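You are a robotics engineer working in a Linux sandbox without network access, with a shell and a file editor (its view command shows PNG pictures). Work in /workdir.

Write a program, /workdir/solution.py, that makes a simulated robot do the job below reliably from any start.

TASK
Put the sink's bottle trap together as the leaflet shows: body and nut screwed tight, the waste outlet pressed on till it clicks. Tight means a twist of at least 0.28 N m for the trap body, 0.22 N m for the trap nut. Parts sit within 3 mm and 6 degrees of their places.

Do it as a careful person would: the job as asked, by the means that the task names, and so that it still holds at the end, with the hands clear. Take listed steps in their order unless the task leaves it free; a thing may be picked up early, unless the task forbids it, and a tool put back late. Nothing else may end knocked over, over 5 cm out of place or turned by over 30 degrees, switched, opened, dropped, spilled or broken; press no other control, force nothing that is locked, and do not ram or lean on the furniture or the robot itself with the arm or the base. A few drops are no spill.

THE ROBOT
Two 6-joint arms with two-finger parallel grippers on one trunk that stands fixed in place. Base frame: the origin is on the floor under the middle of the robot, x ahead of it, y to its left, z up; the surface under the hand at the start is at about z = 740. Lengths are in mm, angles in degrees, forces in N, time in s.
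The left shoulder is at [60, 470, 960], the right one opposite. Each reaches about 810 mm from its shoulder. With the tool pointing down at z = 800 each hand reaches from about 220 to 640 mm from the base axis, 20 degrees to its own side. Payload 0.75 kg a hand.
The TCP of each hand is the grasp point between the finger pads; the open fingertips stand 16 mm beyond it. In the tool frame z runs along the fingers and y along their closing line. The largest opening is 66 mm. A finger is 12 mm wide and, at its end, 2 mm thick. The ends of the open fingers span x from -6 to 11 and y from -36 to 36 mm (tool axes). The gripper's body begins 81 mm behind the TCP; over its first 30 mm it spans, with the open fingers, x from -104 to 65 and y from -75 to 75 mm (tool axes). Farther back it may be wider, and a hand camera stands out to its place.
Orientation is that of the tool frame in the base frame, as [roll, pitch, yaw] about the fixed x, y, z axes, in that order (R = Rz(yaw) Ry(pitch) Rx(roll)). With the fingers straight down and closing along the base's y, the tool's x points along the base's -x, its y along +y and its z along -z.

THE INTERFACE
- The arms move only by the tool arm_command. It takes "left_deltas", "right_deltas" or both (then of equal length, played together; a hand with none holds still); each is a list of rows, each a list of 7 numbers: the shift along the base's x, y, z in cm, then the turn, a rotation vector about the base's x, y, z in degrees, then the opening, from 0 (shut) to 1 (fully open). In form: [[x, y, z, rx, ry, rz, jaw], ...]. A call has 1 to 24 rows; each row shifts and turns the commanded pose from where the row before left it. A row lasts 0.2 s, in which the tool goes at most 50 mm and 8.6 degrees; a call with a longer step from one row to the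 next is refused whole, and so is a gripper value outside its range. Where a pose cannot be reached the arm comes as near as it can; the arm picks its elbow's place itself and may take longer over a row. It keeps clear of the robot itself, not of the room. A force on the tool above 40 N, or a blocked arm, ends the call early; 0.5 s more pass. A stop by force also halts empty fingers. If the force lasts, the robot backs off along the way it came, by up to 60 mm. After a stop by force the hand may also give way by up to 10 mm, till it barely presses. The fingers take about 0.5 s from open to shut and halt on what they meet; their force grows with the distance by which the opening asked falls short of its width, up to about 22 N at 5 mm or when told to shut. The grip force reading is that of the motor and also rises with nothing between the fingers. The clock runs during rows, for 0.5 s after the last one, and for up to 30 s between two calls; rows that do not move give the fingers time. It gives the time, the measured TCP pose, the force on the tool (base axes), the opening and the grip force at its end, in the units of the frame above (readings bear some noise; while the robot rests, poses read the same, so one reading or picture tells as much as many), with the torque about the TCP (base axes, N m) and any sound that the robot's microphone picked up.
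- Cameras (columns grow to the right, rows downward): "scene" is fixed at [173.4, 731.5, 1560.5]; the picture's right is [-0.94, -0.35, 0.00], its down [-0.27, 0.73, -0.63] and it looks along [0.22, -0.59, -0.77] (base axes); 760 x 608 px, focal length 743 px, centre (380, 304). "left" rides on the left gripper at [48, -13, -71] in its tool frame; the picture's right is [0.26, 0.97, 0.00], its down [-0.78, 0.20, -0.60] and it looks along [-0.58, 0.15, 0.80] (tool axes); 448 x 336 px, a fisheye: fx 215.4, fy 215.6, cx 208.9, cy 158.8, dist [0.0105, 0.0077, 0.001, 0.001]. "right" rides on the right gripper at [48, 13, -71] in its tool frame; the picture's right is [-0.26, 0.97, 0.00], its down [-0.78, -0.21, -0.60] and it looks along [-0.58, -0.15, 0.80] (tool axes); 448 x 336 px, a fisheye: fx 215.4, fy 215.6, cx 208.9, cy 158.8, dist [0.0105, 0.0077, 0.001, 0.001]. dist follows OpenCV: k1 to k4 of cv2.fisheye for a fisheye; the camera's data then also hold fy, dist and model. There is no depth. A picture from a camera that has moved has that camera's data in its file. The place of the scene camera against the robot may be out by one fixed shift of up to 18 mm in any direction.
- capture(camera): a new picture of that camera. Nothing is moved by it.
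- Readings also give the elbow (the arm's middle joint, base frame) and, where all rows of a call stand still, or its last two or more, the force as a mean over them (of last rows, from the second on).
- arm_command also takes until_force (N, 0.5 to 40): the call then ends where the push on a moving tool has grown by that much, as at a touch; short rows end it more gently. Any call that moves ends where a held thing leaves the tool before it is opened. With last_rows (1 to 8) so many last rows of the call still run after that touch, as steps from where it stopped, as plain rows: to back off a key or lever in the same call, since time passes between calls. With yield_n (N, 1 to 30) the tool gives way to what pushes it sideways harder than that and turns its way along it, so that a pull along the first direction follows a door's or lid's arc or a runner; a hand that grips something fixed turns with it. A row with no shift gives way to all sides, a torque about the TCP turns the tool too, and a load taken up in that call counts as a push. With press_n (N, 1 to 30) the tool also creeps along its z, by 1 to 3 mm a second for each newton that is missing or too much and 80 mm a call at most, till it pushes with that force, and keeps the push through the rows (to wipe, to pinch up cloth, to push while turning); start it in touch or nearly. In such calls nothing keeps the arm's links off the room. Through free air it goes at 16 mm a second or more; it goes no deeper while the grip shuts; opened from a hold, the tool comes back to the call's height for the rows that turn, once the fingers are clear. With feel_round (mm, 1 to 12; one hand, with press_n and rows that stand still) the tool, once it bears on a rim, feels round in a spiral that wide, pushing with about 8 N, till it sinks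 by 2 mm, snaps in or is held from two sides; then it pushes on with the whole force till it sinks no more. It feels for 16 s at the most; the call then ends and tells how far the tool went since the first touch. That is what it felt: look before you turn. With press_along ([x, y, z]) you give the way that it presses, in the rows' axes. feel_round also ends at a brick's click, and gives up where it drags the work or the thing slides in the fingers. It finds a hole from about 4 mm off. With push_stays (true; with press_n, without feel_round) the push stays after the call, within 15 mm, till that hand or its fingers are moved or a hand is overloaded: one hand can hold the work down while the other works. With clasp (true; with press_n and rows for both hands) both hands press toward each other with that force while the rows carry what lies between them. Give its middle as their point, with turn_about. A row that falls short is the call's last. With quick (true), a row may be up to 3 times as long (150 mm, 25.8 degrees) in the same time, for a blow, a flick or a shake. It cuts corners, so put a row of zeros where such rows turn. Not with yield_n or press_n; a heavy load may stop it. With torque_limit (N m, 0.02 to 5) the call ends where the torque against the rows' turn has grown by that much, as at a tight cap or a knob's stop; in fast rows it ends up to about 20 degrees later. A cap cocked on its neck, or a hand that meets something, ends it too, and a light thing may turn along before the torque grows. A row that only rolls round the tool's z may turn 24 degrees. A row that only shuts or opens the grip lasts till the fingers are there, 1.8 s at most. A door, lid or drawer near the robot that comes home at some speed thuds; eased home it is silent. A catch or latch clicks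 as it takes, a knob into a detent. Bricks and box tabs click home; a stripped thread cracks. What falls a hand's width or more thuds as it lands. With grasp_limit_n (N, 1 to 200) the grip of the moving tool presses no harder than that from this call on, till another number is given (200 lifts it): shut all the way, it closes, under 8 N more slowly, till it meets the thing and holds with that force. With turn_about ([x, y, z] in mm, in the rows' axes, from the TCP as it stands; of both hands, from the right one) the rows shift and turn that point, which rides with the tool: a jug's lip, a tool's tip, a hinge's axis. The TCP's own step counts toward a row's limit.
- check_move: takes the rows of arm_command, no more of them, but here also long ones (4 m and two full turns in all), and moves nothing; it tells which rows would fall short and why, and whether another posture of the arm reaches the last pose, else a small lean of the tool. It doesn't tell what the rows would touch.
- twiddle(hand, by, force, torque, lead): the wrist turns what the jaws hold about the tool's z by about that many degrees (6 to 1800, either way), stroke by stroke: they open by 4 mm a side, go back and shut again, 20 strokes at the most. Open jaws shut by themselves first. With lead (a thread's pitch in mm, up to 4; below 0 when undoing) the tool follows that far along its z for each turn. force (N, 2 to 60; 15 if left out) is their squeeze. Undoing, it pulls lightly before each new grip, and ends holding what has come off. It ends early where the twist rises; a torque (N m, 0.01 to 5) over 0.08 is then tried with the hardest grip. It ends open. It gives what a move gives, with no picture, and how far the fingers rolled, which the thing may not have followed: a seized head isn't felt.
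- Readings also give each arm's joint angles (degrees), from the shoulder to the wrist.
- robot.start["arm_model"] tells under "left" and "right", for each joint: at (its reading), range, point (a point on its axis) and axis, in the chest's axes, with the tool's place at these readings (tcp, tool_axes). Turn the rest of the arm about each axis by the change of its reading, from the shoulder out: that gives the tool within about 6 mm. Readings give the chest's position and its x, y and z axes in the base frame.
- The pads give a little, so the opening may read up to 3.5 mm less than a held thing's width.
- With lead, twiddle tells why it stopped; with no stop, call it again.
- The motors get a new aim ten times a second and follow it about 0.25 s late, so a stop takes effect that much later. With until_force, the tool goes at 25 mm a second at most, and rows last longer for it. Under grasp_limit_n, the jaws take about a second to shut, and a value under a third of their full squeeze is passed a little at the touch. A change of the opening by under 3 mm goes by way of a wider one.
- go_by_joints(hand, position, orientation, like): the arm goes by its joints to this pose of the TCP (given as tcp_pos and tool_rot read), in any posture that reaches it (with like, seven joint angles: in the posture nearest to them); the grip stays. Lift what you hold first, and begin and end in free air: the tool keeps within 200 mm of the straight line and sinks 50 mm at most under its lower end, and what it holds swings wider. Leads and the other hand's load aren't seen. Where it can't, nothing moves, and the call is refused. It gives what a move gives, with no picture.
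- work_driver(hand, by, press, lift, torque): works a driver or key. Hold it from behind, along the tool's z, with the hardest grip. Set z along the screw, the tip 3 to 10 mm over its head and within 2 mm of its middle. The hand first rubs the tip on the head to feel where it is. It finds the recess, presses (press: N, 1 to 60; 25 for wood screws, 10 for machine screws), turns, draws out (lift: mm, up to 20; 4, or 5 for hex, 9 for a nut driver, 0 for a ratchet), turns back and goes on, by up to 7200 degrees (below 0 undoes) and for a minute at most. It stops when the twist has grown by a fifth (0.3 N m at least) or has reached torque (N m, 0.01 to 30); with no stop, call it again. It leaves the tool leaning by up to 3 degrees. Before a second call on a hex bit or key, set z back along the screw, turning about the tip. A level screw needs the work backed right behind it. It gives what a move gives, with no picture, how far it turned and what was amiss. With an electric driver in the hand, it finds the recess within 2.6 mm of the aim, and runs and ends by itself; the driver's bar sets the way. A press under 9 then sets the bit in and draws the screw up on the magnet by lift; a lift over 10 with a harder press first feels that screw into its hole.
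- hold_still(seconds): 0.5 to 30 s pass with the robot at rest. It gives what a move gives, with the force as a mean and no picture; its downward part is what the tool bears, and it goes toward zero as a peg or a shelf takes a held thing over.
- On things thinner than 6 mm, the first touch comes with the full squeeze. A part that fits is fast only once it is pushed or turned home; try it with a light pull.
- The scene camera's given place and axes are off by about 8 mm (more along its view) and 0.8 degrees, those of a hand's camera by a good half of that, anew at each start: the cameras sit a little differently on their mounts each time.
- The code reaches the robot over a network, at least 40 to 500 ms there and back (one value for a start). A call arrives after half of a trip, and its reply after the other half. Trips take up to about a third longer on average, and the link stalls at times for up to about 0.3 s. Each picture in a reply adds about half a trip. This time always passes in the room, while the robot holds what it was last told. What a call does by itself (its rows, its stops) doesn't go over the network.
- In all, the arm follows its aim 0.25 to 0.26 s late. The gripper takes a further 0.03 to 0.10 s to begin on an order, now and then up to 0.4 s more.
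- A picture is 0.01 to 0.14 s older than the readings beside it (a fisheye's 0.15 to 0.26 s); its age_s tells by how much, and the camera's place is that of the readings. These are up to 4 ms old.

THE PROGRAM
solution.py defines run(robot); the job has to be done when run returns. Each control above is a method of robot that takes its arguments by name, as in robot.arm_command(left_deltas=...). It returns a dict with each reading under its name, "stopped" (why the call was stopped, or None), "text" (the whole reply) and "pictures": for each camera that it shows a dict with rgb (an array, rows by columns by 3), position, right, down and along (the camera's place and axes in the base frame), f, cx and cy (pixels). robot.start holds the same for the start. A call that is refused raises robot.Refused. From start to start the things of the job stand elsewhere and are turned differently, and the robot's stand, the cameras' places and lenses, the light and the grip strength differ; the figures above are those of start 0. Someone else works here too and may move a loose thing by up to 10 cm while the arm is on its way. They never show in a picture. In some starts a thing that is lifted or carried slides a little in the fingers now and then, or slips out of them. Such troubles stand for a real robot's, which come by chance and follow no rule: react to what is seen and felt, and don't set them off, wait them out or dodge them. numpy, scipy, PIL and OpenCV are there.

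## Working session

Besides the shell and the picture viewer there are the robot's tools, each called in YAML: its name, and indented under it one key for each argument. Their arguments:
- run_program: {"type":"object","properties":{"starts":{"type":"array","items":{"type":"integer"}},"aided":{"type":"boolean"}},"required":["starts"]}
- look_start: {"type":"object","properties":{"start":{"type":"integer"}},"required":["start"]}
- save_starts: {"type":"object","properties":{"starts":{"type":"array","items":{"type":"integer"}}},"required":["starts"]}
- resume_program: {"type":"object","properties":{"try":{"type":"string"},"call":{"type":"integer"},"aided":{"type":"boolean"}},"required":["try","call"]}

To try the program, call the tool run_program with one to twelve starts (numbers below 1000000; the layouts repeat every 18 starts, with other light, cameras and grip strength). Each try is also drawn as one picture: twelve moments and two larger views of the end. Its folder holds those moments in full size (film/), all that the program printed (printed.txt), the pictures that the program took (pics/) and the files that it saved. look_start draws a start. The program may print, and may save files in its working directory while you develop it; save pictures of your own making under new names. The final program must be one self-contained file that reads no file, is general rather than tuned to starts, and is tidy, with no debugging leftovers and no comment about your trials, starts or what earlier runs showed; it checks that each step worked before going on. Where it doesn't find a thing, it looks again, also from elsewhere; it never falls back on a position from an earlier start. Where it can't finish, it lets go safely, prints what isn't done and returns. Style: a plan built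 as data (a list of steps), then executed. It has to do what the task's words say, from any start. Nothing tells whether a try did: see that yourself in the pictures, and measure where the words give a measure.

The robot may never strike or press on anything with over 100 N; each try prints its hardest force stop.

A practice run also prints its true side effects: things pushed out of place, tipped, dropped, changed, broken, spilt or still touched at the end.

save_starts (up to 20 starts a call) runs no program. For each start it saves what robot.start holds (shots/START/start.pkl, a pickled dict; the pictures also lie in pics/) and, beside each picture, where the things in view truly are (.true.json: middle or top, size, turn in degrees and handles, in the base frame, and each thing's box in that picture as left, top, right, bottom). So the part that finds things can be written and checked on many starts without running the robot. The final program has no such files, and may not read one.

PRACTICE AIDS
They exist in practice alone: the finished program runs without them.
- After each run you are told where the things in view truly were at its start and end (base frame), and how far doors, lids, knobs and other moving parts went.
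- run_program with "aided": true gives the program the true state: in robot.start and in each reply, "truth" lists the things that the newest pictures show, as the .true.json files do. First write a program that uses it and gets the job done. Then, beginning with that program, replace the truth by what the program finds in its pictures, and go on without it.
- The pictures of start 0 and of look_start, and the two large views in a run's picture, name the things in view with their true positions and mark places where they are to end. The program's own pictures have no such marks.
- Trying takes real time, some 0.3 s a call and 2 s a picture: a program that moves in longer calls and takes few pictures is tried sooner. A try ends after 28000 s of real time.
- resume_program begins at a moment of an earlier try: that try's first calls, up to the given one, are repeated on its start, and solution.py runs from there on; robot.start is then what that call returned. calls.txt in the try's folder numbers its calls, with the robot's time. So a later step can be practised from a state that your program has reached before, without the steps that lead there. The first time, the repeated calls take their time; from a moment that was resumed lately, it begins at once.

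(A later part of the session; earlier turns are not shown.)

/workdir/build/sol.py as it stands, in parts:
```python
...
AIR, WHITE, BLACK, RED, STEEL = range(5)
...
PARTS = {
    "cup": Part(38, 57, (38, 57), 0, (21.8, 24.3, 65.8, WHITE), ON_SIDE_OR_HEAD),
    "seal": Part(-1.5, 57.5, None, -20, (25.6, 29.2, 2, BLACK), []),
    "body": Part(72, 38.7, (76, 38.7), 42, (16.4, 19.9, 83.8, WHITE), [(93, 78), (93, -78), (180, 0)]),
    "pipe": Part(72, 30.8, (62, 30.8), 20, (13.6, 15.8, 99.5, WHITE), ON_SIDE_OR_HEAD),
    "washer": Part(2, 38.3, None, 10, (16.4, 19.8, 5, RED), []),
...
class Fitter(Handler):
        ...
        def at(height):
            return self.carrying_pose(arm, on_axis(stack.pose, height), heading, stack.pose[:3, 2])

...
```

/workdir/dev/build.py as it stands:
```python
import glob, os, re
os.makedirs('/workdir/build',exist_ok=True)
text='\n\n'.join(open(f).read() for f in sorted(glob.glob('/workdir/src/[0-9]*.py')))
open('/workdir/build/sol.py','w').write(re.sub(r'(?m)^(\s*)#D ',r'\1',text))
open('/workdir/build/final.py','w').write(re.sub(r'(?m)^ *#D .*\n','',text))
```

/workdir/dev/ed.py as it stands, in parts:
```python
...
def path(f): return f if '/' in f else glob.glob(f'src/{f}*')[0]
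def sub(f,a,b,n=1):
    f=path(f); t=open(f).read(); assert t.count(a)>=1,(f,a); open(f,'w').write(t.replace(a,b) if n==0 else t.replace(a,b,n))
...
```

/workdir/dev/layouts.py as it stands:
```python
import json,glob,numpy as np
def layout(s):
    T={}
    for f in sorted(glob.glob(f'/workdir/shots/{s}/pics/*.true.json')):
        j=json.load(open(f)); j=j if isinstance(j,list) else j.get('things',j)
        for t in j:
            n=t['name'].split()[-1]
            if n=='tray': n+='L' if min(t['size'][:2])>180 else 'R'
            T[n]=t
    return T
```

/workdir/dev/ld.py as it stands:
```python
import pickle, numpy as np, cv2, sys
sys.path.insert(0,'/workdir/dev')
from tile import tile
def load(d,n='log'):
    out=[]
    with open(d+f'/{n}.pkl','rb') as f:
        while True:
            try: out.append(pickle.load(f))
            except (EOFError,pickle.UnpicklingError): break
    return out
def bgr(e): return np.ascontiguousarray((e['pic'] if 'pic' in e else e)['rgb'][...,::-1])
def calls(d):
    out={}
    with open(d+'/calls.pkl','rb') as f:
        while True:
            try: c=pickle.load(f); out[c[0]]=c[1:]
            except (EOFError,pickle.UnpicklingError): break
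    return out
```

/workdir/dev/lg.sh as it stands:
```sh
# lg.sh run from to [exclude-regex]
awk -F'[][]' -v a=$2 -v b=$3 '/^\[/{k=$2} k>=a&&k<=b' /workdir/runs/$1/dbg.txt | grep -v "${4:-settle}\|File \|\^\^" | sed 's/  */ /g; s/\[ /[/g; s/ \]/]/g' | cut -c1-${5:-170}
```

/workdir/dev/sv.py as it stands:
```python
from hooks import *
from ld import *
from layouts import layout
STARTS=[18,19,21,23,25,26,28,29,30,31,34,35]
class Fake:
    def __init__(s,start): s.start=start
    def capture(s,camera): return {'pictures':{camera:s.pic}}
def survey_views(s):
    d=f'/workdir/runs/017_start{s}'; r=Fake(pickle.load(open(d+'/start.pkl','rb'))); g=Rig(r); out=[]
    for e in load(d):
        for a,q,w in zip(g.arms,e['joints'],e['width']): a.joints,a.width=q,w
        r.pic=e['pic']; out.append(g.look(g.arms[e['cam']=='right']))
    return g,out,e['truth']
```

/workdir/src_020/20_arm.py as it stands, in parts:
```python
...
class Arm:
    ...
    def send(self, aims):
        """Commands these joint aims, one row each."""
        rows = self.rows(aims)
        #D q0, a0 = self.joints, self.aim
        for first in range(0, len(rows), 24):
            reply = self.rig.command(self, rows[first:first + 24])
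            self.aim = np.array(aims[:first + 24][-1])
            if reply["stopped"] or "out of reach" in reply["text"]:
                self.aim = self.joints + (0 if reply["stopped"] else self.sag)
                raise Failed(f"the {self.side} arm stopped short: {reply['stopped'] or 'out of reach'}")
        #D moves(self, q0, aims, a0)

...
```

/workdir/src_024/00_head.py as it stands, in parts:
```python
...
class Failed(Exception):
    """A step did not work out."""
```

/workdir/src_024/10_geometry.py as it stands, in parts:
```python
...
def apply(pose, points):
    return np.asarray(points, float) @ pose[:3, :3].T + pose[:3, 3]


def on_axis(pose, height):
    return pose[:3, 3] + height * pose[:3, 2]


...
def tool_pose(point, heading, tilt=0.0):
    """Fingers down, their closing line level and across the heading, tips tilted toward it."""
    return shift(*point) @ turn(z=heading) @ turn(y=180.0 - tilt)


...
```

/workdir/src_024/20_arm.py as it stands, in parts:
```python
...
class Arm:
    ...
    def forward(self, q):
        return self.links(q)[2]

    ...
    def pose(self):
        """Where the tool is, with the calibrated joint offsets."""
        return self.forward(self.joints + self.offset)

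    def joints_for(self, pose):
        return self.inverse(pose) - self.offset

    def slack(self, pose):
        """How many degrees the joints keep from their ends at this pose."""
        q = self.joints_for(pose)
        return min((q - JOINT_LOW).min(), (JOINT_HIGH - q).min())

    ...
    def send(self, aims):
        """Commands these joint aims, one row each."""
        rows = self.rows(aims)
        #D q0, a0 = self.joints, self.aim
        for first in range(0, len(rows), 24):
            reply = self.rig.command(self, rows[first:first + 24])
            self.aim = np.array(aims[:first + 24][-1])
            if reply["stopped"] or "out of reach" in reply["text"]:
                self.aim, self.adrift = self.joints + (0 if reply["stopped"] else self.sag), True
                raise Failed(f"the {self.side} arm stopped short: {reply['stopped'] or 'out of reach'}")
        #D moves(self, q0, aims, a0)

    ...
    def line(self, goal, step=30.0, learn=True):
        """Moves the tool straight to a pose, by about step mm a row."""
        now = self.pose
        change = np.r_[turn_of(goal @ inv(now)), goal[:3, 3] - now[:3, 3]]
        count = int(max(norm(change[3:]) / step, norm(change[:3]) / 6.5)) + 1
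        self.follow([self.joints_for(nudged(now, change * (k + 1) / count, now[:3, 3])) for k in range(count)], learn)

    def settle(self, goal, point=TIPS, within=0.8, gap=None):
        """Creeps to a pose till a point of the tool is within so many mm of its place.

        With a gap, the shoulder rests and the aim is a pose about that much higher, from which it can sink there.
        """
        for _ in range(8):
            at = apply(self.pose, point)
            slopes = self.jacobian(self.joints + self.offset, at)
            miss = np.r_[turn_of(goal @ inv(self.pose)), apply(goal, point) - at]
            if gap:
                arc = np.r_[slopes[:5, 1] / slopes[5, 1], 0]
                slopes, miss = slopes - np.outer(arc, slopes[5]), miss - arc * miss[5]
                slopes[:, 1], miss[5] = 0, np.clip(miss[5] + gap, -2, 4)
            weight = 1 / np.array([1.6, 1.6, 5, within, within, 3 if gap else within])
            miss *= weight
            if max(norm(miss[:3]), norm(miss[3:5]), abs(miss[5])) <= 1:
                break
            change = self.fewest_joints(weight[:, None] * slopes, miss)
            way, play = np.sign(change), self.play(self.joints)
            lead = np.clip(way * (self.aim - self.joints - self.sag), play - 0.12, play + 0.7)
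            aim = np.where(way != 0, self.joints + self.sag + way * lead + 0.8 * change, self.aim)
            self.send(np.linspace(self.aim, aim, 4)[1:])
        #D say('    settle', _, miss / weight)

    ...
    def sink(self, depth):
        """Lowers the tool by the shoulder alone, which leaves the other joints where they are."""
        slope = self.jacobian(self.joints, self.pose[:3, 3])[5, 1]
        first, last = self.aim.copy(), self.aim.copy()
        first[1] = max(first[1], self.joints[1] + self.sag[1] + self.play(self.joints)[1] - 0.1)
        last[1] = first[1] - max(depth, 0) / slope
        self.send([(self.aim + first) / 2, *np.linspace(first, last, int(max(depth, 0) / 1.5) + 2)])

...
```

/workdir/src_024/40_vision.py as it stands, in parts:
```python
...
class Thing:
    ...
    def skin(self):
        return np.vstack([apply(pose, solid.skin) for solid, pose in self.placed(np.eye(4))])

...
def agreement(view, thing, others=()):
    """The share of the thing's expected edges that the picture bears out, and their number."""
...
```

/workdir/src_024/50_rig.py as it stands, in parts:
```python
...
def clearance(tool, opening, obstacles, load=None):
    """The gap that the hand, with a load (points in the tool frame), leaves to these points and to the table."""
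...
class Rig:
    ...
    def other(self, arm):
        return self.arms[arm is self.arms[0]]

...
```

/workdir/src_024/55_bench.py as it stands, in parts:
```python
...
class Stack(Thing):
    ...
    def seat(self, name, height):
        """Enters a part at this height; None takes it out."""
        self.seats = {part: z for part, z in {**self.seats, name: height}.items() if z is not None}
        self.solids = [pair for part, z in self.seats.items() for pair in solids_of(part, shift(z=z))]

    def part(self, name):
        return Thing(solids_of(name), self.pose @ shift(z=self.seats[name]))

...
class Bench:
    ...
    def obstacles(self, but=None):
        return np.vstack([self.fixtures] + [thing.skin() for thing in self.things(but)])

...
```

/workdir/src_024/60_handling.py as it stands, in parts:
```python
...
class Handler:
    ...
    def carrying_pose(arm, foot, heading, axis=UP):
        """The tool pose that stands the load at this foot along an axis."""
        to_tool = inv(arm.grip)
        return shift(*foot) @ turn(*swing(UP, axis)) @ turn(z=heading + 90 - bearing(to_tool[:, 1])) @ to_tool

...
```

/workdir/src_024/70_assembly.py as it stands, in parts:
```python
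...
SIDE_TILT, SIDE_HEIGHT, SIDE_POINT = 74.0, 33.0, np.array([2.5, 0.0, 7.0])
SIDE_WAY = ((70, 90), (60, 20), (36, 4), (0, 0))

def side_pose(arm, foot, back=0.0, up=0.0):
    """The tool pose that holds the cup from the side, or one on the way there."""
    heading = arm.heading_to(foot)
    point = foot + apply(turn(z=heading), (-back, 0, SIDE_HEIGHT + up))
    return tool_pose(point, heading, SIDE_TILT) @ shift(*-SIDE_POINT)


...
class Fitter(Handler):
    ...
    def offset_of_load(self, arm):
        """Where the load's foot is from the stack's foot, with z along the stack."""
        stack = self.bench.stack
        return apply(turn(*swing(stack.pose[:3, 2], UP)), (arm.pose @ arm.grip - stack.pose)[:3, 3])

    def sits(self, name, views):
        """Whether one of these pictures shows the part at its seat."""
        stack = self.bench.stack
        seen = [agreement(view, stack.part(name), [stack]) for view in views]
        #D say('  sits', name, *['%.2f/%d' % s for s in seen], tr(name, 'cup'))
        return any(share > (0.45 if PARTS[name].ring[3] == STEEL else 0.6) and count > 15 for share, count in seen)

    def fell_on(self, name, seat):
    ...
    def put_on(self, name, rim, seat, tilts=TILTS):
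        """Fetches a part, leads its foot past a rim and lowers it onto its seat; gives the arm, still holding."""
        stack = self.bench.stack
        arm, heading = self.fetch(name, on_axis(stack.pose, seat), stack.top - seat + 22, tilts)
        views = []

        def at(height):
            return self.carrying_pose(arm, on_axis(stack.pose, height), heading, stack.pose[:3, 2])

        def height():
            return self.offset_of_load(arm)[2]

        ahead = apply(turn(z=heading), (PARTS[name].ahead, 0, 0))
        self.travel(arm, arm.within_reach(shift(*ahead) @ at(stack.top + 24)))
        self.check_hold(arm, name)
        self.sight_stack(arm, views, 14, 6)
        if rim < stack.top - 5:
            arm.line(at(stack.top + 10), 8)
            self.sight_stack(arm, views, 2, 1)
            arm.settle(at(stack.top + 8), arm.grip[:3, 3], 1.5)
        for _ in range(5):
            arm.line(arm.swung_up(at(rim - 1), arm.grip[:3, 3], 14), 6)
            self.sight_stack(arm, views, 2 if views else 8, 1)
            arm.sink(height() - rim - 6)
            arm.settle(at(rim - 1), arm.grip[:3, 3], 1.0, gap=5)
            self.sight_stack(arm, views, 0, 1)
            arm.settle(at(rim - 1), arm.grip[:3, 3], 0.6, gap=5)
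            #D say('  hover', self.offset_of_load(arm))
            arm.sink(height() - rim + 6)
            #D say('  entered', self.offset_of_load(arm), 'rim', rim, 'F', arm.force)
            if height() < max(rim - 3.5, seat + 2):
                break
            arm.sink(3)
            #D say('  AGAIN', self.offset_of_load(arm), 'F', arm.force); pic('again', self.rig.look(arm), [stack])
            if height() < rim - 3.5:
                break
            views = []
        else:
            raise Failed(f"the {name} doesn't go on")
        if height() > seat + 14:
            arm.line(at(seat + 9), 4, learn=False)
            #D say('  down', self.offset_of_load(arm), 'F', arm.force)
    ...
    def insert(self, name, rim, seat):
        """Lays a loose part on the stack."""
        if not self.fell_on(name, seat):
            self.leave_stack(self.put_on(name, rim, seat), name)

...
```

```bash
cd /workdir && diff -r src src_024 | head; sh dev/lg.sh 024_start123 518 606 "travel\|settle" 190 | head -50; grep -h "shut outlet" runs/024_start*/dbg.txt | cut -c1-120
```

```text
[518] sight outlet moved [0.1 0.1 -0.2] err [-0.3 1.9 2.1] tilt [1.2 0.6] q 0.78 333
[528] shut outlet 58.9 miss [0.8 -2.1 2.1] F [1.4 -1.7 -0.9]
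[529] TROUBLE the outlet is not in the fingers
[530] REPLY arm_command {'stopped': 'stopped in row 2 (left hand): the held thing left the tool; the commanded pose is now the measured one'}
[530] TROUBLE clearing the right arm stopped short: stopped in row 2 (left hand): the held thing left the tool; the commanded pose is now the measured one
[546] strange [(array([305., -10.]), 0.47), (array([367.5, 350.]), 0.26), (array([647.5, -100.]), 0.23), (array([292.5, 387.5]), 0.22)]
[555] recognise outlet [(79, 0.0), (48, 180.0), (45, 80.0), (44, 80.0), (41, 80.0)] outlet [292. 9.] z740 yaw49 t0
[555] grasps [0.8]
[556] grasp outlet left tilt 8 heading -63 outlet [292. 9.] z740 yaw49 t0
[558] sight outlet moved [0.2 -0.3 -0.1] err [-0.4 1.3 2.1] tilt [0.4 0.3] q 0.80 284
[561] sight outlet moved [0.1 -0. -0.] err [-0.3 1.5 2.1] tilt [0.7 0.3] q 0.79 326
[565] shut outlet 59.1 miss [0.5 -0.1 -0.4] F [1.9 -4.8 -0.2]
[566] REPLY arm_command {'stopped': 'stopped in row 5 (left hand): the held thing left the tool; the commanded pose is now the measured one'}
[566] TROUBLE the left arm stopped short: stopped in row 5 (left hand): the held thing left the tool; the commanded pose is now the measured one
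[582] strange [(array([305., -10.]), 0.47), (array([367.5, 347.5]), 0.26), (array([290., 385.]), 0.22), (array([222.5, 195.]), 0.21)]
[591] recognise outlet [(78, 0.0), (49, 180.0), (45, 80.0), (44, 80.0), (42, 80.0)] outlet [293. 8.] z740 yaw49 t0
[591] grasps [0.8]
[592] grasp outlet left tilt 8 heading -63 outlet [293. 8.] z740 yaw49 t0
[594] sight outlet moved [0.4 -0.2 -0.] err [-0.3 1. 1.8] tilt [0.5 0.4] q 0.82 281
[599] sight outlet moved [-0.1 -0.3 0.1] err [-0.4 0.9 1.9] tilt [0.8 0.3] q 0.78 322
[603] shut outlet 58.7 miss [0. 0.6 -0.7] F [-0.1 1.5 2.4]
[606] load change [-0.4 -0.2 0.6] [0.9 -0.4 -0.2] q 0.70 325 w 58.7
[606] stack moved [-0.7 -0.3 -0.1] err [-0.4 1.8 0.9] tilt [-0.2 -0.1] q 0.88/162 rel [19.1 -14.4 216.4] [20. -15. 214.]
[523]   shut outlet 59.2 miss [ 0.1 -1.   0.9] F [ 3.6  2.4 -0.5]
[551]   shut outlet 59.4 miss [ 2.4 -0.8  0.4] F [ 0.6 -2.1 -0.2]
[427]   shut outlet 58.8 miss [ 0.1  0.4 -0.3] F [ 0.7 -0.8  4.6]
[698]   shut outlet 58.5 miss [ 1.6 -1.4 -0.3] F [-6.9  4.8  0.9]
[496]   shut outlet 58.6 miss [0.1 1.1 1.4] F [ 3.8  1.8 -0.2]
[759]   shut outlet 58.1 miss [-0.2  0.5 -1.1] F [3.2 1.4 5.3]
[507]   shut outlet 58.7 miss [-0.5 -0.   2. ] F [ 3.9 -2.2 -0.2]
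[619]   shut outlet 58.8 miss [-1.1  1.1  0.4] F [ 4.3  2.3 -0.3]
[500]   shut outlet 58.8 miss [ 1.5 -0.2 -0.1] F [-2.2 -0.8  0.5]
[528]   shut outlet 58.9 miss [ 0.8 -2.1  2.1] F [ 1.4 -1.7 -0.9]
[565]   shut outlet 59.1 miss [ 0.5 -0.1 -0.4] F [ 1.9 -4.8 -0.2]
[603]   shut outlet 58.7 miss [ 0.   0.6 -0.7] F [-0.1  1.5  2.4]
[501]   shut outlet 58.2 miss [-0.9 -0.9 -1.1] F [-4.9 -5.   1.6]
[511]   shut outlet 58.7 miss [-0.7  0.1 -0.7] F [-2.4 -2.2  1.7]
[568]   shut outlet 58.6 miss [-0.8 -0.6  0.9] F [ 4.4  3.7 -0.5]
[517]   shut outlet 58.1 miss [ 0.2  0.1 -0.6] F [-0.2  0.1  4.3]
```

```bash
cd /workdir && cat src/31_profiles.py | cut -c1-200; sh dev/lg.sh 024_start112 415 428 "settle" 260 | head
```

```text
FAINT = 0.01
SHAPES = {
    "cup": [Solid([(0, 0, WHITE, 0), (28.8, 0, WHITE, FAINT), (28.8, 50.3, WHITE, 0.5), (24.3, 50.3, WHITE, 0.5),
                   (24.3, 65.8, WHITE, 0.5), (21.8, 65.8, WHITE, 1.5), (21.8, 4, WHITE, 0), (0, 4, WHITE, 0)])],
    "seal": [Solid([(25.6, 0.6, BLACK, FAINT), (29.2, 0.6, BLACK, FAINT), (29.2, 3, BLACK, FAINT),
                    (25.6, 3, BLACK, FAINT)])],
    "body": [Solid([(25.6, 0, WHITE, FAINT), (29.2, 0, WHITE, FAINT), (29.2, 21, WHITE, 0.5), (27.3, 21, WHITE, FAINT),
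                    (27.3, 60, WHITE, 0.3), (19.9, 68.5, WHITE, 0.3), (19.9, 83.8, WHITE, 0.5),
                    (16.4, 83.8, WHITE, 1.5), (16.4, 20, WHITE, 0), (25.6, 20, WHITE, 0)]),
             Solid([(13.7, 20, WHITE, 0), (16.5, 20, WHITE, 0), (16.5, 58, WHITE, 1), (13.7, 58, WHITE, 1)],
                   shift(z=41) @ turn(y=90))],
    "pipe": [Solid([(13.6, 0, WHITE, 0), (15.8, 0, WHITE, FAINT), (15.8, 88.7, BLACK, 1), (15.8, 95.7, WHITE, 1),
                    (15.8, 99.5, WHITE, 0.5), (13.6, 99.5, WHITE, 1.5)])],
    "washer": [Solid([(16.4, 0.6, RED, FAINT), (19.8, 0.6, RED, FAINT), (19.8, 7.9, RED, 0.5), (16.4, 7.9, RED, 0.5)])],
    "nut": [Solid([(20.8, 0, WHITE, FAINT), (24.3, 0, WHITE, FAINT), (24.3, 23.4, WHITE, 0.5), (16.6, 23.4, WHITE, 2),
                   (16.6, 21.5, WHITE, FAINT), (20.8, 21.5, WHITE, 0)])],
    "outlet": [Solid([(17, 0, WHITE, FAINT), (19.9, 0, WHITE, FAINT), (19.9, 17.8, STEEL, FAINT),
                      (26.5, 24.2, STEEL, FAINT), (26.5, 39.5, STEEL, FAINT), (29.5, 39.5, STEEL, FAINT),
                      (29.5, 41.5, STEEL, 0.5), (24.9, 42.7, STEEL, 1.5), (23.1, 24.3, STEEL, 0.5),
                      (18.9, 19.1, STEEL, 0.7), (11.8, 18.7, STEEL, 0.7), (11.8, 16.8, STEEL, FAINT),
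                      (17, 16.8, WHITE, 0)])],
    "sieve": [Solid([(0, 0, STEEL, 0), (18.1, 0, STEEL, FAINT), (21.5, 6.1, STEEL, FAINT), (21.8, 16, STEEL, 0.5),
                     (19.8, 16.3, STEEL, 0.5), (19.8, 7, STEEL, 0), (17.1, 3.2, STEEL, 0.3), (2.4, 3.2, STEEL, 0),
                     (2.4, 25.4, STEEL, 0), (6.3, 25.4, STEEL, 0.5), (6.3, 36.5, STEEL, 1), (0, 36.5, STEEL, 0)])],
}
[418] gripped nut 47.8 miss [-0.2 -0.4 1.9]
[421] travel left [311.5 55.6 895.3] level 1075 spare -14 ends 60 21
[422] REPLY arm_command {'left hand out of reach, approached as far as the arm can': "row 21 (row 21: the arm can't take that pose from this posture; short by 18.0 mm and 5.0 degrees)"}
[422] TROUBLE the left arm stopped short: out of reach
[424] travel left [300. 380. 1000.] level 932 spare 9 ends 26 60
```

```bash
cd /workdir && grep -h "travel" runs/024_start*/dbg.txt | grep "spare -" | cut -c1-120 | head -30; sh dev/lg.sh 024_start112 400 450 "settle\|twist Mz\|stack moved" 160 | head -40; cd dev; cat > t18.py <<'E'
from sv import *
M={m['call']:m for m in load('/workdir/runs/024_start112','moves')}
for c in load('/workdir/runs/024_start112','calls'):
    if c[0]==422: print(np.array(c[2]['left_deltas']).round(1)[::2], c[3]['left_joint angles'],c[3]['left_tcp_pos'])
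E
python3 t18.py | head -30
```

```text
[234]   travel right [ 300. -380. 1000.] level 1077 spare -0 ends 21 60
[284]   travel left [448.  147.2 788.9] level 1074 spare -1 ends 24 13
[296]   travel left [394.  213.9 978.2] level 1076 spare -2 ends 12 24
[474]   travel right [382.5  48.  906.2] level 1066 spare -6 ends 60 20
[494]   travel right [ 300. -380. 1000.] level 1072 spare -2 ends 25 60
[582]   travel left [313.7 147.5 817.5] level 1078 spare -9 ends 12 19
[197]   travel right [368.5   8.6 896.7] level 1077 spare -7 ends 60 21
[216]   travel right [ 300. -380. 1000.] level 1061 spare -5 ends 23 60
[385]   travel right [369.8  -6.4 895.9] level 1076 spare -5 ends 60 23
[408]   travel right [ 300. -380. 1000.] level 1061 spare -4 ends 28 60
[460]   travel right [448.2 -31.6 816.5] level 1077 spare -3 ends 7 24
[234]   travel left [287.5 258.2 847.9] level 1077 spare -4 ends 0 8
[382]   travel left [348.6   9.4 911.9] level 1072 spare -4 ends 60 25
[404]   travel left [ 300.  380. 1000.] level 1079 spare -5 ends 24 60
[643]   travel left [346.5   9.3 913.8] level 1074 spare -4 ends 60 24
[665]   travel left [ 300.  380. 1000.] level 1063 spare -5 ends 29 60
[210]   travel left [315.3  65.6 920.2] level 1060 spare -13 ends 60 22
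[230]   travel left [ 300.  380. 1000.] level 1067 spare -10 ends 26 60
[421]   travel left [311.5  55.6 895.3] level 1075 spare -14 ends 60 21
[451]   travel left [307.5  59.  891.8] level 1072 spare -13 ends 60 21
[475]   travel left [ 300.  380. 1000.] level 1079 spare -15 ends 26 60
[332]   travel left [353.1 -88.  932.2] level 1072 spare -2 ends 60 21
[352]   travel left [ 300.  380. 1000.] level 1078 spare -1 ends 20 60
[719]   travel left [369.  -85.8 931.1] level 1071 spare -2 ends 60 20
[740]   travel left [ 300.  380. 1000.] level 1078 spare -4 ends 21 60
[199]   travel right [343.3   1.6 908.8] level 1069 spare -10 ends 60 21
[222]   travel right [ 300. -380. 1000.] level 1077 spare -0 ends 31 60
[459]   travel right [356.3  12.1 907.4] level 1067 spare -6 ends 60 22
[481]   travel right [ 300. -380. 1000.] level 1076 spare -1 ends 32 60
[241]   travel left [314.5 -82.6 910.7] level 1071 spare -4 ends 60 20
[401] === 8 tighten the nut t=679 cpu=57
[401] travel left [300. 380. 1000.] level 986 spare 13 ends 21 60
[404] travel right [352.1 -7.7 966.9] level 967 spare 3 ends 60 23
[406] travel right [348.7 -3.7 964.7] level 964 spare 2 ends 22 22
[408] travel right [347.9 -4.9 964.3] level 961 spare 4 ends 19 22
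[410] place sieve [76. 60. 90.] err [0. 1.3 0.]
[410] lift 26 spout err [0.3 1.5 -1.3] tilt [-0.1 -0.2] yaw 0
[410] travel right [348.4 -4.7 964.2] level 964 spare 4 ends 22 22
[418] gripped nut 47.8 miss [-0.2 -0.4 1.9]
[421] travel left [311.5 55.6 895.3] level 1075 spare -14 ends 60 21
[422] REPLY arm_command {'left hand out of reach, approached as far as the arm can': "row 21 (row 21: the arm can't take that pose from this posture; short by 1
[422] TROUBLE the left arm stopped short: out of reach
[424] travel left [300. 380. 1000.] level 932 spare 9 ends 26 60
[433] travel right [300. -380. 1000.] level 964 spare 5 ends 20 60
[434] travel right [349.3 -7. 965.] level 965 spare 3 ends 60 23
[436] travel right [348.4 -4.4 965.1] level 963 spare 4 ends 19 23
[438] travel right [347.6 -5.9 964.5] level 964 spare 3 ends 22 23
[440] place sieve [76. 62. 83.] err [0. 1.3 0.]
[440] lift 26 spout err [0.6 1.3 -0.9] tilt [0.2 -0.] yaw -0
[440] travel right [348. -5.5 964.6] level 964 spare 4 ends 22 23
[448] gripped nut 47.8 miss [1. 0.1 0.]
[[ 1.3 -1.2 -0.8 -0.9 -3.7 -3.   1. ]
 [ 1.  -1.2 -0.9 -1.1 -3.2 -2.1  1. ]
 [ 0.8 -1.3 -0.8 -1.2 -3.1 -2.1  1. ]
 [ 0.7 -1.4 -0.6 -1.3 -3.1 -2.1  1. ]
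 [ 0.5 -1.5 -0.5 -1.4 -3.  -2.2  1. ]
 [ 0.3 -1.5 -0.4 -1.5 -3.  -2.2  1. ]
 [ 0.1 -1.5 -0.2 -1.6 -2.9 -2.2  1. ]
 [-0.1 -1.5 -0.1 -1.7 -2.9 -2.2  1. ]
 [-0.3 -1.4  0.  -1.9 -2.8 -2.2  1. ]
 [-1.  -0.8 -0.7  0.3 -0.6 -2.1  1. ]
 [ 1.1 -1.2  2.1 -5.6 -5.1 -0.   1. ]
 [-0.7 -1.3  0.2 -2.1 -2.6 -2.1  1. ]] [47.8, 5.5, 0.0, 124.5, -8.0, 0.9, 12.1] [375.1, 122.3, 930.1]
```

```bash
cd /workdir/dev; cat > t18.py <<'E'
from sv import *
job,s=pickle.load(open('/workdir/runs/024_start112/state_c422.pkl','rb'))
arm=job.rig.arms[0]; st=job.bench.stack
rest=tool_pose((300,380,1000),0,-15)
groups=dict(other=apply(job.rig.other(arm).pose,HAND_POINTS),stack=st.skin(),robot=ROBOT_FRONT,rest=job.bench.obstacles(st))
for way in ((70,90),(90,90),(110,90),(110,120)):
    goal=side_pose(arm,st.pose[:3,3],*way); print(way,arm.joints_for(goal),arm.slack(goal))
    P=np.linspace(arm.joints_for(rest),arm.joints_for(goal),21)[12:]
    for k,g in groups.items(): print('  ',k,np.round([clearance(arm.forward(q+arm.offset),66,g) for q in P]))
E
python3 t18.py | head -30
```

```text
(70, 90) [ 59.1  21.4 132.3  -1.4 -46.6   0.5] 37.72937205850414
   other [60. 60. 60. 60. 49. 32. 14. 10. 20.]
   stack [60. 60. 60. 60. 45. 34. 31. 32. 42.]
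   robot [60. 60. 60. 60. 60. 60. 60. 60. 60.]
   rest [60. 60. 60. 60. 60. 60. 60. 60. 60.]
(90, 90) [ 59.1  19.5 136.5  -1.4 -48.9   0.5] 33.45252194237304
   other [60. 60. 60. 60. 50. 33. 22. 28. 39.]
   stack [60. 60. 60. 60. 58. 51. 48. 51. 59.]
   robot [60. 60. 60. 60. 60. 60. 60. 60. 57.]
   rest [60. 60. 60. 60. 60. 60. 60. 60. 57.]
(110, 90) [ 59.1  17.6 140.7  -1.4 -51.3   0.5] 29.25502415166801
   other [60. 60. 60. 60. 52. 39. 36. 46. 59.]
   stack [60. 60. 60. 60. 60. 60. 60. 60. 60.]
   robot [60. 60. 60. 60. 60. 60. 60. 58. 48.]
   rest [60. 60. 60. 60. 60. 60. 60. 58. 48.]
(110, 120) [ 59.1  10.9 140.6  -1.4 -44.4   0.5] 29.384946326345073
   other [60. 60. 60. 60. 52. 40. 38. 47. 60.]
   stack [60. 60. 60. 60. 60. 60. 60. 60. 60.]
   robot [60. 60. 60. 60. 60. 60. 60. 60. 60.]
   rest [60. 60. 60. 60. 60. 60. 60. 60. 60.]
```

```bash
cd /workdir && cat dev/ed.py && cat > /tmp/e.py <<'E'
import sys; sys.path.insert(0,'/workdir/dev')
from ed import *
sub('70','''        """Whether one of these pictures shows the part at its seat."""
        stack = self.bench.stack
        seen = [agreement(view, stack.part(name), [stack]) for view in views]
        #D say('  sits', name, *['%.2f/%d' % s for s in seen], tr(name, 'cup'))
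        return any(share > (0.45 if PARTS[name].ring[3] == STEEL else 0.6) and count > 15 for share, count in seen)
''','''        """Whether one of these pictures bears out the part at its seat, and the stack better with it than without."""
        stack, bare = self.bench.stack, copy(self.bench.stack)
        bare.seat(name, None)
        evidence = [agreement(view, stack.part(name), [stack])[0]
                    + 2 * (agreement(view, stack)[0] - agreement(view, bare)[0]) for view in views]
        #D say('  sits', name, *['%.2f' % s for s in evidence], tr(name, 'cup'))
        return max(evidence) > (0.42 if PARTS[name].ring[3] == STEEL else 0.6)
''')
sub('70','''        def at(height):
            return self.carrying_pose(arm, on_axis(stack.pose, height), heading, stack.pose[:3, 2])
''','''        def at(height):
            return self.carrying_pose(arm, on_axis(stack.pose, height) - drift, heading, stack.pose[:3, 2])
''')
sub('70','''stack.top - seat + 22, tilts)
        views = []
''','''stack.top - seat + 22, tilts)
        views, drift = [], np.zeros(3)
''')
sub('70','''        for _ in range(5):
            arm.line(arm.swung_up''','''        for _ in range(8):
            arm.line(arm.swung_up''')
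sub('70','''            arm.sink(3)
            #D say('  AGAIN\'''','''            if arm.force[2] < 6:
                arm.sink(3)
            #D say('  AGAIN\'''')
sub('70','''                break
            views = []
        else:
            raise Failed(f"the {name} doesn't go on")
''','''                break
            views, drift = [], np.clip(0.25 * self.offset_of_load(arm), -0.7, 0.7) * (1, 1, 0)
        else:
            raise Failed(f"the {name} doesn't go on")
''')
sub('70','SIDE_WAY = ((70, 90),','SIDE_WAY = ((100, 115),')
sub('20','''                self.aim, self.adrift = self.joints + (0 if reply["stopped"] else self.sag), True
''','''                self.aim = self.joints + (0 if reply["stopped"] else self.sag)
                self.adrift = self.rig.other(self).adrift = True
''')
E
python3 /tmp/e.py && python3 dev/build.py && python3 dev/lint.py | head -30; cat src/45_spotting.py; sed -n 70,170p src/55_bench.py
```

```text
import os,glob; os.chdir('/workdir')
def path(f): return f if '/' in f else glob.glob(f'src/{f}*')[0]
def sub(f,a,b,n=1):
    f=path(f); t=open(f).read(); assert t.count(a)>=1,(f,a); open(f,'w').write(t.replace(a,b) if n==0 else t.replace(a,b,n))
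def between(f,a,b,new):
    f=path(f); t=open(f).read(); i=t.index(a); j=t.index(b,i) if b else len(t); open(f,'w').write(t[:i]+new+t[j:])
def add(f,new): open(path(f),'a').write(new)
unused []
unused local plain_sightings name
unused local residuals places
undefined top self
unused local ways_to_stand_up by
unused local sits stack
long [528, 786, 965, 1422, 1426, 1771] lines 1945
# ---------------------------------------------------------------- finding the parts

TABLE = 740.0
TRAY_FLOOR, TRAY_RIM, STICKS = 4.0, 13.0, 12.0
CELL = 2.5
FLOOR = np.dstack(np.meshgrid(np.arange(150, 800, CELL), np.arange(-550, 650, CELL), TABLE, indexing="ij"))


def usual_lift(name):
    return STICKS if name == "seal" else TRAY_FLOOR / 2


def from_above(view, image, height):
    """A picture laid onto the plane at this height over the table; NaN where it shows nothing."""
    pixels = view.pixels(FLOOR + height * UP)
    return np.where(view.shows(pixels), sample(image.astype(np.float32), pixels), np.float32("nan"))


def ring_scores(view, name):
    """For each cell of the floor, how much the picture looks as if the part's ring stood there (0 to 1)."""
    inner, outer, height, stuff = PARTS[name].ring
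    if stuff == STEEL:
        tests = [(-300 * np.abs(view.warmth), inner, outer + 4, np.positive),
                 (view.image[..., 1], outer - 1.5, outer + 1.5, np.abs)]
    else:
        image = 400 * view.redness if stuff == RED else view.image @ COLOUR_STEPS[AIR, stuff]
        tests = [(image, (inner + outer) / 2, beside, np.positive) for beside in (inner - 2, outer + 2)]
    steps = []
    for image, *radii, sense in tests:
        plan = from_above(view, image, usual_lift(name) + height)
        for angle in np.radians(np.arange(0, 360, 22.5)):
            on, off = (cv2.warpAffine(plan, np.c_[np.eye(2), np.array([np.cos(angle), np.sin(angle)]) * r / CELL],
                                      plan.shape[::-1], borderValue=np.nan) for r in radii)
            steps.append(np.fmax(sense(on - off) / (np.abs(on - off) + 20), -0.1))
    return np.maximum(np.mean(steps, 0), 0)


def amid_table(view):
    """The cells of the floor round which this picture shows a fair share of table or tray."""
    warmth = from_above(view, view.warmth, 0)
    ground, shown = (cv2.blur(np.float32(m), (41, 41)) for m in ((warmth > WOOD) | (warmth < BLUE), np.isfinite(warmth)))
    return ground > 0.3 * shown + 0.02


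def best_cells(score, count):
    peaks = np.flatnonzero((score == cv2.dilate(score, np.ones((15, 15)))) & (score > 0))
    return FLOOR.reshape(-1, 3)[peaks[np.argsort(-score.flat[peaks])[:count]]]


def has_colour(view, name, thing):
    """Whether the picture is red at the thing if, and only if, that part is."""
    red = np.percentile(sample(view.redness, view.pixels(thing.skin()[None])), 80) > REDNESS
    return red == (PARTS[name].ring[3] == RED)


def sighting(view, name, foot):
    """How well the picture bears out the part standing near a place, and where its ring's middle then is."""
    thing, height = Thing(solids_of(name)[:1], shift(*foot + usual_lift(name) * UP)), PARTS[name].ring[2]
    shifts = grid((4.5, 1.5), (4.5, 1.5), (0, 1))
    thing.pose = shift(*shifts[search(view, thing, shifts).argmax()]) @ thing.pose
    fit([view], [thing], [(thing, thing.pose @ shift(z=height), [2, 2, 1, 6, 6, 4])], reaches=(2.5, 1.5))
    share, count = agreement(view, thing)
    return share * min(1.0, count / 20) * has_colour(view, name, thing), on_axis(thing.pose, height)


def plain_sightings(views):
    """(view, name, the ring's middle in the camera's frame) for parts that single pictures show plainly."""
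    seen = []
    for name in ("cup", "seal", "body", "pipe", "washer", "nut"):
        found = [(view, *sighting(view, name, foot)) for view in views
                 for foot in best_cells(ring_scores(view, name) * amid_table(view), 2)]
        found = [(view, share, point) for view, share, point in found if share > 0.62]
        groups = [[f for f in found if norm(f[2] - point) < 40] for _, _, point in found]
        best = max(groups, key=lambda group: sum(share - 0.55 for _, share, _ in group), default=[])
        seen += [(view, name, apply(inv(view.pose), point)) for view, _, point in best]
    return seen


def candidates(views, name, allowed):
    """(how sure, foot) of the places where all these pictures together may show the part standing."""
    found = []
    for foot in best_cells(allowed * sum(ring_scores(view, name) ** 2 for view in views), 5):
        ring = foot + (usual_lift(name) + PARTS[name].ring[2]) * UP + grid((15, 15), (15, 15), (0, 1))[None]
        near = sorted((v for v in views if v.shows(v.pixels(ring)).mean() > 0.7),
                      key=lambda v: norm(v.pose[:3, 3] - foot))[:5]
        seen = sorted((sighting(view, name, foot) for view in near), key=lambda s: -s[0])[:max(2, len(near) - 1)]
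        if seen:
            shares, points = zip(*seen)
            found.append(((sum(shares) + 0.15) / (len(seen) + 0.4), np.r_[np.median(points, 0)[:2], TABLE]))
    return found


def recognise(views, name, floor, others):
    """(how sure, pose) for the way of standing or lying near this point in which close pictures show the part."""
    thing, shifts, found = Thing(solids_of(name), None), grid((26, 2), (26, 2), (0, 1)), []
    ways = [(0, 0, lift) for lift in ((0, STICKS - TRAY_FLOOR) if name == "seal" else (0,))]
    for lean, spin, lift in ways + [(*fall, 0) for fall in PARTS[name].falls]:
        guesses = []
        for heading in range(0, 360, 10 if lean % 180 or name == "body" else 360):
            thing.pose = turn(z=heading) @ turn(y=lean) @ turn(z=spin)
            thing.lay(floor + (lift + 1.5) * UP)
            score = sum(search(view, thing, shifts, others, 2) for view in views)
            guesses.append((score.max(), shift(*shifts[score.argmax()]) @ thing.pose))
        for _, thing.pose in sorted(guesses, key=lambda guess: -guess[0])[:4]:
            copies, pivot = [copy(view) for view in views], shift(*on_axis(thing.pose, SHAPES[name][0].middle))
            fit(copies, [thing], [(thing, pivot, [2, 2, 6, 4, 4, 2])]
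                + [(view, view.pose, [0.2, 0.2, 0.2, 0.5, 0.5, 0.5]) for view in copies], others)
            seen = [(*agreement(view, thing, others), has_colour(view, name, thing)) for view in copies]
            found.append((np.prod(seen, 1).sum() / (np.sum(seen, 0)[1] + 5) + 0.02 * (lean == 0), thing.pose))
    #D say('  recognise', name, sorted({(int(100 * s), round(lean_of(p), -1)) for s, p in found})[:-6:-1], tr(name)); thing.pose = best_of(found); [pic('rec', v, [thing], k) for k, v in enumerate(views[::-1])]
    return max(found, key=lambda guess: guess[0])


def calibrate(arms, views, seen):
    """Finds the joint offsets with which all pictures agree on where the parts stand.

    seen lists (view, name, the ring's middle in the camera's frame).
    """
    names = sorted({name for _, name, _ in seen})
    first = np.array([[*np.median([apply(v.pose, p)[:2] for v, n, p in seen if n == name], 0),
                       TABLE + usual_lift(name) + PARTS[name].ring[2]] for name in names])

    def residuals(x):
        for arm, offset in zip(arms, x[:12].reshape(2, 6)):
            arm.offset = offset
        drift = []
        for view in views:
            tool = view.arm.forward(view.joints + view.arm.offset)
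            view.pose = tool @ view.arm.mount
            drift.append((tool - view.arm.forward(view.joints))[:3, 3] / 12)
        places = dict(zip(names, first + x[12:].reshape(-1, 3)))
        errors = [(apply(inv(view.pose), places[name]) - point, point) for view, name, point in seen]
        errors = np.concatenate([(e - 0.85 * (e @ unit(p)) * unit(p)) * 200 / norm(p) for e, p in errors] + drift)
        return errors, np.ones(len(errors))

    spread = np.r_[np.tile([1.5, 1.5, 2, 4, 3, 4], 2), np.tile([50, 50, 2], len(names))]
    x = np.zeros(len(spread))
    for scale in (20, 8, 4, 2):
        x, _ = solve(residuals, x, spread, scale)
    residuals(x)


class Bench:
    """The table with its trays, the leaflet, the loose parts and the stack."""

    def __init__(self, views):
        self.parts, self.lost, self.stack = {}, {}, None
        wood, blue = ground_shares(views)
        self.tray = np.zeros(wood.shape, np.uint8)
        self.tray_headings, rims = [], []
        for _ in TRAYS:
            box = find_tray((blue - wood) * (self.tray == 0))
            cv2.fillConvexPoly(self.tray, np.int32(np.round(box)), len(self.tray_headings) + 1)
            corners = np.c_[box[:, ::-1] * CELL, np.full(4, TRAY_RIM)] + FLOOR[0, 0]
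            sides = np.roll(corners, -1, 0) - corners
            self.tray_headings.append(bearing(min(sides, key=norm)))
            rims += [np.linspace(corner, corner + side, 30) for corner, side in zip(corners, sides)]
        bare = cv2.morphologyEx(np.uint8((wood > 0.25) | (self.tray > 0)), cv2.MORPH_OPEN, disc(15))
        self.table = cv2.morphologyEx(np.pad(bare, 50), cv2.MORPH_CLOSE, np.ones((41, 41)))[50:-50, 50:-50]
        behind = (self.table == 0) & (FLOOR[..., 0] > 450)
        height = cv2.dilate(np.cumsum(behind, 0) * CELL * LEAFLET_SLOPE, np.ones((1, 15)))[::2, ::8]
        leaflet = (FLOOR[::2, ::8] + height[..., None] * UP)[(height > 0) & (height < LEAFLET_HEIGHT)]
        self.fixtures = np.vstack([ROBOT_FRONT, leaflet, *rims])

    def floor_at(self, point):
        return np.r_[point[:2], TABLE + TRAY_FLOOR * (self.tray[cell_of(point)] > 0)]

    def level_spots(self, radius):
        """Points of the table and of the trays' floors that are level this far round."""
        level = (cv2.erode(np.uint8(self.tray > 0), disc(2 * radius + 12))
                 | cv2.erode(self.table & (self.tray == 0), disc(2 * radius)))
        return np.array([self.floor_at(point) for point in FLOOR[::4, ::4][level[::4, ::4] > 0]])

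    def things(self, but=None):
        return [thing for thing in (*self.parts.values(), self.stack) if thing not in (None, but)]

    def obstacles(self, but=None):
        return np.vstack([self.fixtures] + [thing.skin() for thing in self.things(but)])

    def skyline(self, but=None):
        """The height that clears the loose parts wherever someone may have put them."""
        return max([TABLE + TRAY_RIM] + [thing.skin()[:, 2].max() for thing in self.parts.values() if thing is not but])

    def lose(self, name, near):
        """Notes that a part's place is no longer known."""
        self.parts.pop(name, None)
        self.lost[name] = self.floor_at(near)

    def free_spots(self, name):
        """Level points where this part can stand well away from the others."""
        spots = self.level_spots(SHAPES[name][0].radius + 8)
        for thing in self.things(self.parts[name]):
            spots = spots[norm(spots[:, None, :2] - thing.skin()[::3, :2], axis=2).min(1) > 75]
        return spots

    def vacant(self):
        """The cells of the table on which no known thing stands."""
        gaps = [norm(FLOOR[..., :2] - thing.pose[:2, 3], axis=2) for thing in self.things()]
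        return self.table * (np.min(gaps, 0, initial=np.inf) > 35)

    def standing_places(self, views, name):
        """(how sure, foot) of the places where the pictures may show the part standing, the surest first."""
        solid = 1.0 if name in ("seal", "washer") else 1.15 - cv2.blur(sum(ground_shares(views)), (13, 13))
        return sorted(candidates(views, name, self.vacant() * solid), key=lambda candidate: -candidate[0])

    def strange_places(self, views):
        """The places where all pictures show something that is neither table nor tray nor a known thing."""
        views = [copy(view) for view in views]
        inland = FLOOR[cv2.erode(self.table, disc(20)) > 0]
        for view in views:
            ground = np.zeros_like(view.clear)
            for pixel in view.pixels(inland[unit(inland - view.pose[:3, 3])[:, 2] < -0.4][::3]):
                cv2.circle(ground, np.int32(pixel), 4, 1, -1)
            view.clear = view.clear & ground
            for thing in self.things():
                view.hide(thing.skin()[::5])
        warmth = np.array([from_above(view, view.warmth, 20) for view in views])
        strange = ((warmth < WOOD) & (warmth > BLUE)).sum(0) / (np.isfinite(warmth).sum(0) + 0.5)
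        here, about = (cv2.GaussianBlur(self.vacant() * strange ** 2, (0, 0), size / CELL) for size in (12, 50))
        score = here - about
        #D say('  strange', [(p[:2], round(score[cell_of(p)], 2)) for p in best_cells(score, 4)]); cv2.imwrite('strange%d.png' % S['calls'], np.uint8(np.dstack([score, strange, self.table * 0.3])[::-1, ::-1] * 255))
        return list(best_cells(score - 0.15, 3))

    def find_standing(self, views):
        """Enters the parts that the pictures plainly show standing."""
        for name in SEARCH_ORDER:
            for sure, foot in self.standing_places(views, name)[:1]:
                #D say('  find', name, '%.2f' % sure, foot, err(name, foot))
                if sure > 0.64:
                    foot = foot + STICKS * UP if name == "seal" else self.floor_at(foot)
                    self.parts[name] = Thing(solids_of(name), shift(*foot))
        if "body" in self.parts:
            body = self.parts["body"]
            find_spout(sorted(views, key=lambda view: norm(on_axis(view.pose, 200) - body.pose[:3, 3]))[:6], body)
```

```bash
cd /workdir && diff -r src src_024 | grep -c '^[<>]'; python3 dev/build.py; awk 'length>120 {print FILENAME":"FNR": "$0}' src/*.py | grep -v '#D ' | head; cat src/30_shapes.py | head -90
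```

```text
28
src/40_vision.py:49:         self.clear = (inside & (np.hypot(u - self.centre[0], v - self.centre[1]) < 1.12 * self.focal[0])).astype(np.uint8)
src/45_spotting.py:41:     ground, shown = (cv2.blur(np.float32(m), (41, 41)) for m in ((warmth > WOOD) | (warmth < BLUE), np.isfinite(warmth)))
src/55_bench.py:14:     return tuple(np.clip(np.round((point[:2] - FLOOR[0, 0, :2]) / CELL).astype(int), 0, np.subtract(FLOOR.shape[:2], 1)))
src/60_handling.py:316:                 takes.append((self.effort(arm, holding_pose(grasp, thing.pose), 60, width, obstacles), (grasp, angle, change)))
src/60_handling.py:320:                     laid = Thing(thing.solids, tool_pose(spot, arm.heading_to(spot) + heading, grasp.tilt + change) @ grip)
src/70_assembly.py:287:         """Turns the gripped part, stroke by stroke, till it sinks no more; pressing keeps the cup from turning along."""
# ---------------------------------------------------------------- shapes of the parts

AIR, WHITE, BLACK, RED, STEEL = range(5)


def colour_steps():
    """The step in (red, green, blue, least of them) that shows going from one stuff to another."""
    grey, white = (1 / 3, 1 / 3, 1 / 3, 0), (0, 0, 0, 1)
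    steps = np.zeros((5, 5, 4))
    for a, b, step in [(AIR, WHITE, white), (BLACK, WHITE, white), (RED, WHITE, white), (BLACK, AIR, grey),
                       (BLACK, STEEL, grey), (RED, AIR, (-0.25, 1, 0, 0)), (BLACK, RED, (1, 0, 0, 0))]:
        steps[a, b], steps[b, a] = step, np.negative(step)
    return steps


COLOUR_STEPS = colour_steps()


class Solid:
    """A solid of revolution.

    Each corner of its profile is (radius, height, stuff of the next side, how plainly the edge shows).
    """

    def __init__(self, profile, place=np.eye(4)):
        self.profile = np.array(profile, float)
        self.place = place
        self.corners = self.profile[:, :2]
        self.sides = np.roll(self.corners, -1, 0) - self.corners
        self.stuff = self.profile[:, 2].astype(int)
        self.radius, self.height = self.corners.max(0)
        self.middle = (self.height + self.corners[:, 1].min()) / 2
        self.bound = np.hypot(self.radius, self.height - self.middle)
        wall = np.vstack([np.linspace(corner, corner + side, int(side[1] / 12) + 2)
                          for corner, side in zip(self.corners, self.sides) if side[1] > 0])
        self.skin = np.array([(r * np.cos(a), r * np.sin(a), z) for r, z in wall for a in np.arange(0, 6.2, np.pi / 6)])

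    def hit(self, eye, rays):
        """Distance to the surface and the stuff there along each ray, in the solid's frame."""
        rise = np.where(np.abs(self.sides[:, 1]) < 1e-3, 1e-3, self.sides[:, 1])
        flare = self.sides[:, 0] / rise
        r0, r1 = self.corners[:, 0] + flare * (eye[2] - self.corners[:, 1]), flare * rays[:, 2:]
        a = (rays[:, :2] ** 2).sum(1)[:, None] - r1 ** 2
        b = (rays[:, :2] @ eye[:2])[:, None] - r0 * r1
        c = eye[:2] @ eye[:2] - r0 ** 2
        with np.errstate(invalid="ignore", divide="ignore"):
            root = np.sqrt(b * b - a * c)
            depth = np.stack([(-b - root) / a, (-b + root) / a])
            share = (eye[2] + depth * rays[:, 2:] - self.corners[:, 1]) / rise
            depth = np.where((share >= 0) & (share <= 1) & (depth > 0), depth, np.inf).min(0)
        return depth.min(1), self.stuff[depth.argmin(1)]

    def lines(self, eye, gap):
        """Points, tangents and weights along the rims and the contours seen from the eye."""
        marks = []
        away = max(np.hypot(eye[0], eye[1]), 1e-6)
        for (r, z, _, weight), (dr, dz) in zip(self.profile, self.sides):
            if weight > 0:
                a = np.linspace(0, 2 * np.pi, int(np.clip(2 * np.pi * r / gap, 12, 120)), endpoint=False)
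                c, s, one = np.cos(a), np.sin(a), np.ones_like(a)
                marks.append(np.stack([r * c, r * s, z * one, -s, c, 0 * one, weight * one], 1))
            graze = (r + dr / dz * (eye[2] - z)) / away if dz > 2 else 1.0
            if abs(graze) < 1:
                count = int(max(1, dz / gap * away / np.hypot(away, eye[2] - z)))
                u, one = (np.arange(count) + 0.5) / count, np.ones(count)
                for a in np.arctan2(eye[1], eye[0]) + np.arccos(graze) * np.array([1, -1]):
                    c, s = np.cos(a) * one, np.sin(a) * one
                    marks.append(np.stack([(r + u * dr) * c, (r + u * dr) * s, z + u * dz,
                                           dr * c, dr * s, dz * one, one], 1))
        marks = np.vstack(marks)
        return marks[:, :3], unit(marks[:, 3:6]), marks[:, 6]


def first_hit(placed, rays):
    """Depth and stuff along camera rays among (solid, pose in the camera's frame) pairs."""
    depth, stuff = np.full(len(rays), np.inf), np.zeros(len(rays), int)
    for solid, pose in placed:
        centre = on_axis(pose, solid.middle)
        near = np.flatnonzero(centre @ centre - (rays @ centre) ** 2 < solid.bound ** 2 + 1)
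        if len(near):
            d, s = solid.hit(-pose[:3, 3] @ pose[:3, :3], rays[near] @ pose[:3, :3])
            closer = d < depth[near]
            depth[near[closer]], stuff[near[closer]] = d[closer], s[closer]
    return depth, stuff
```

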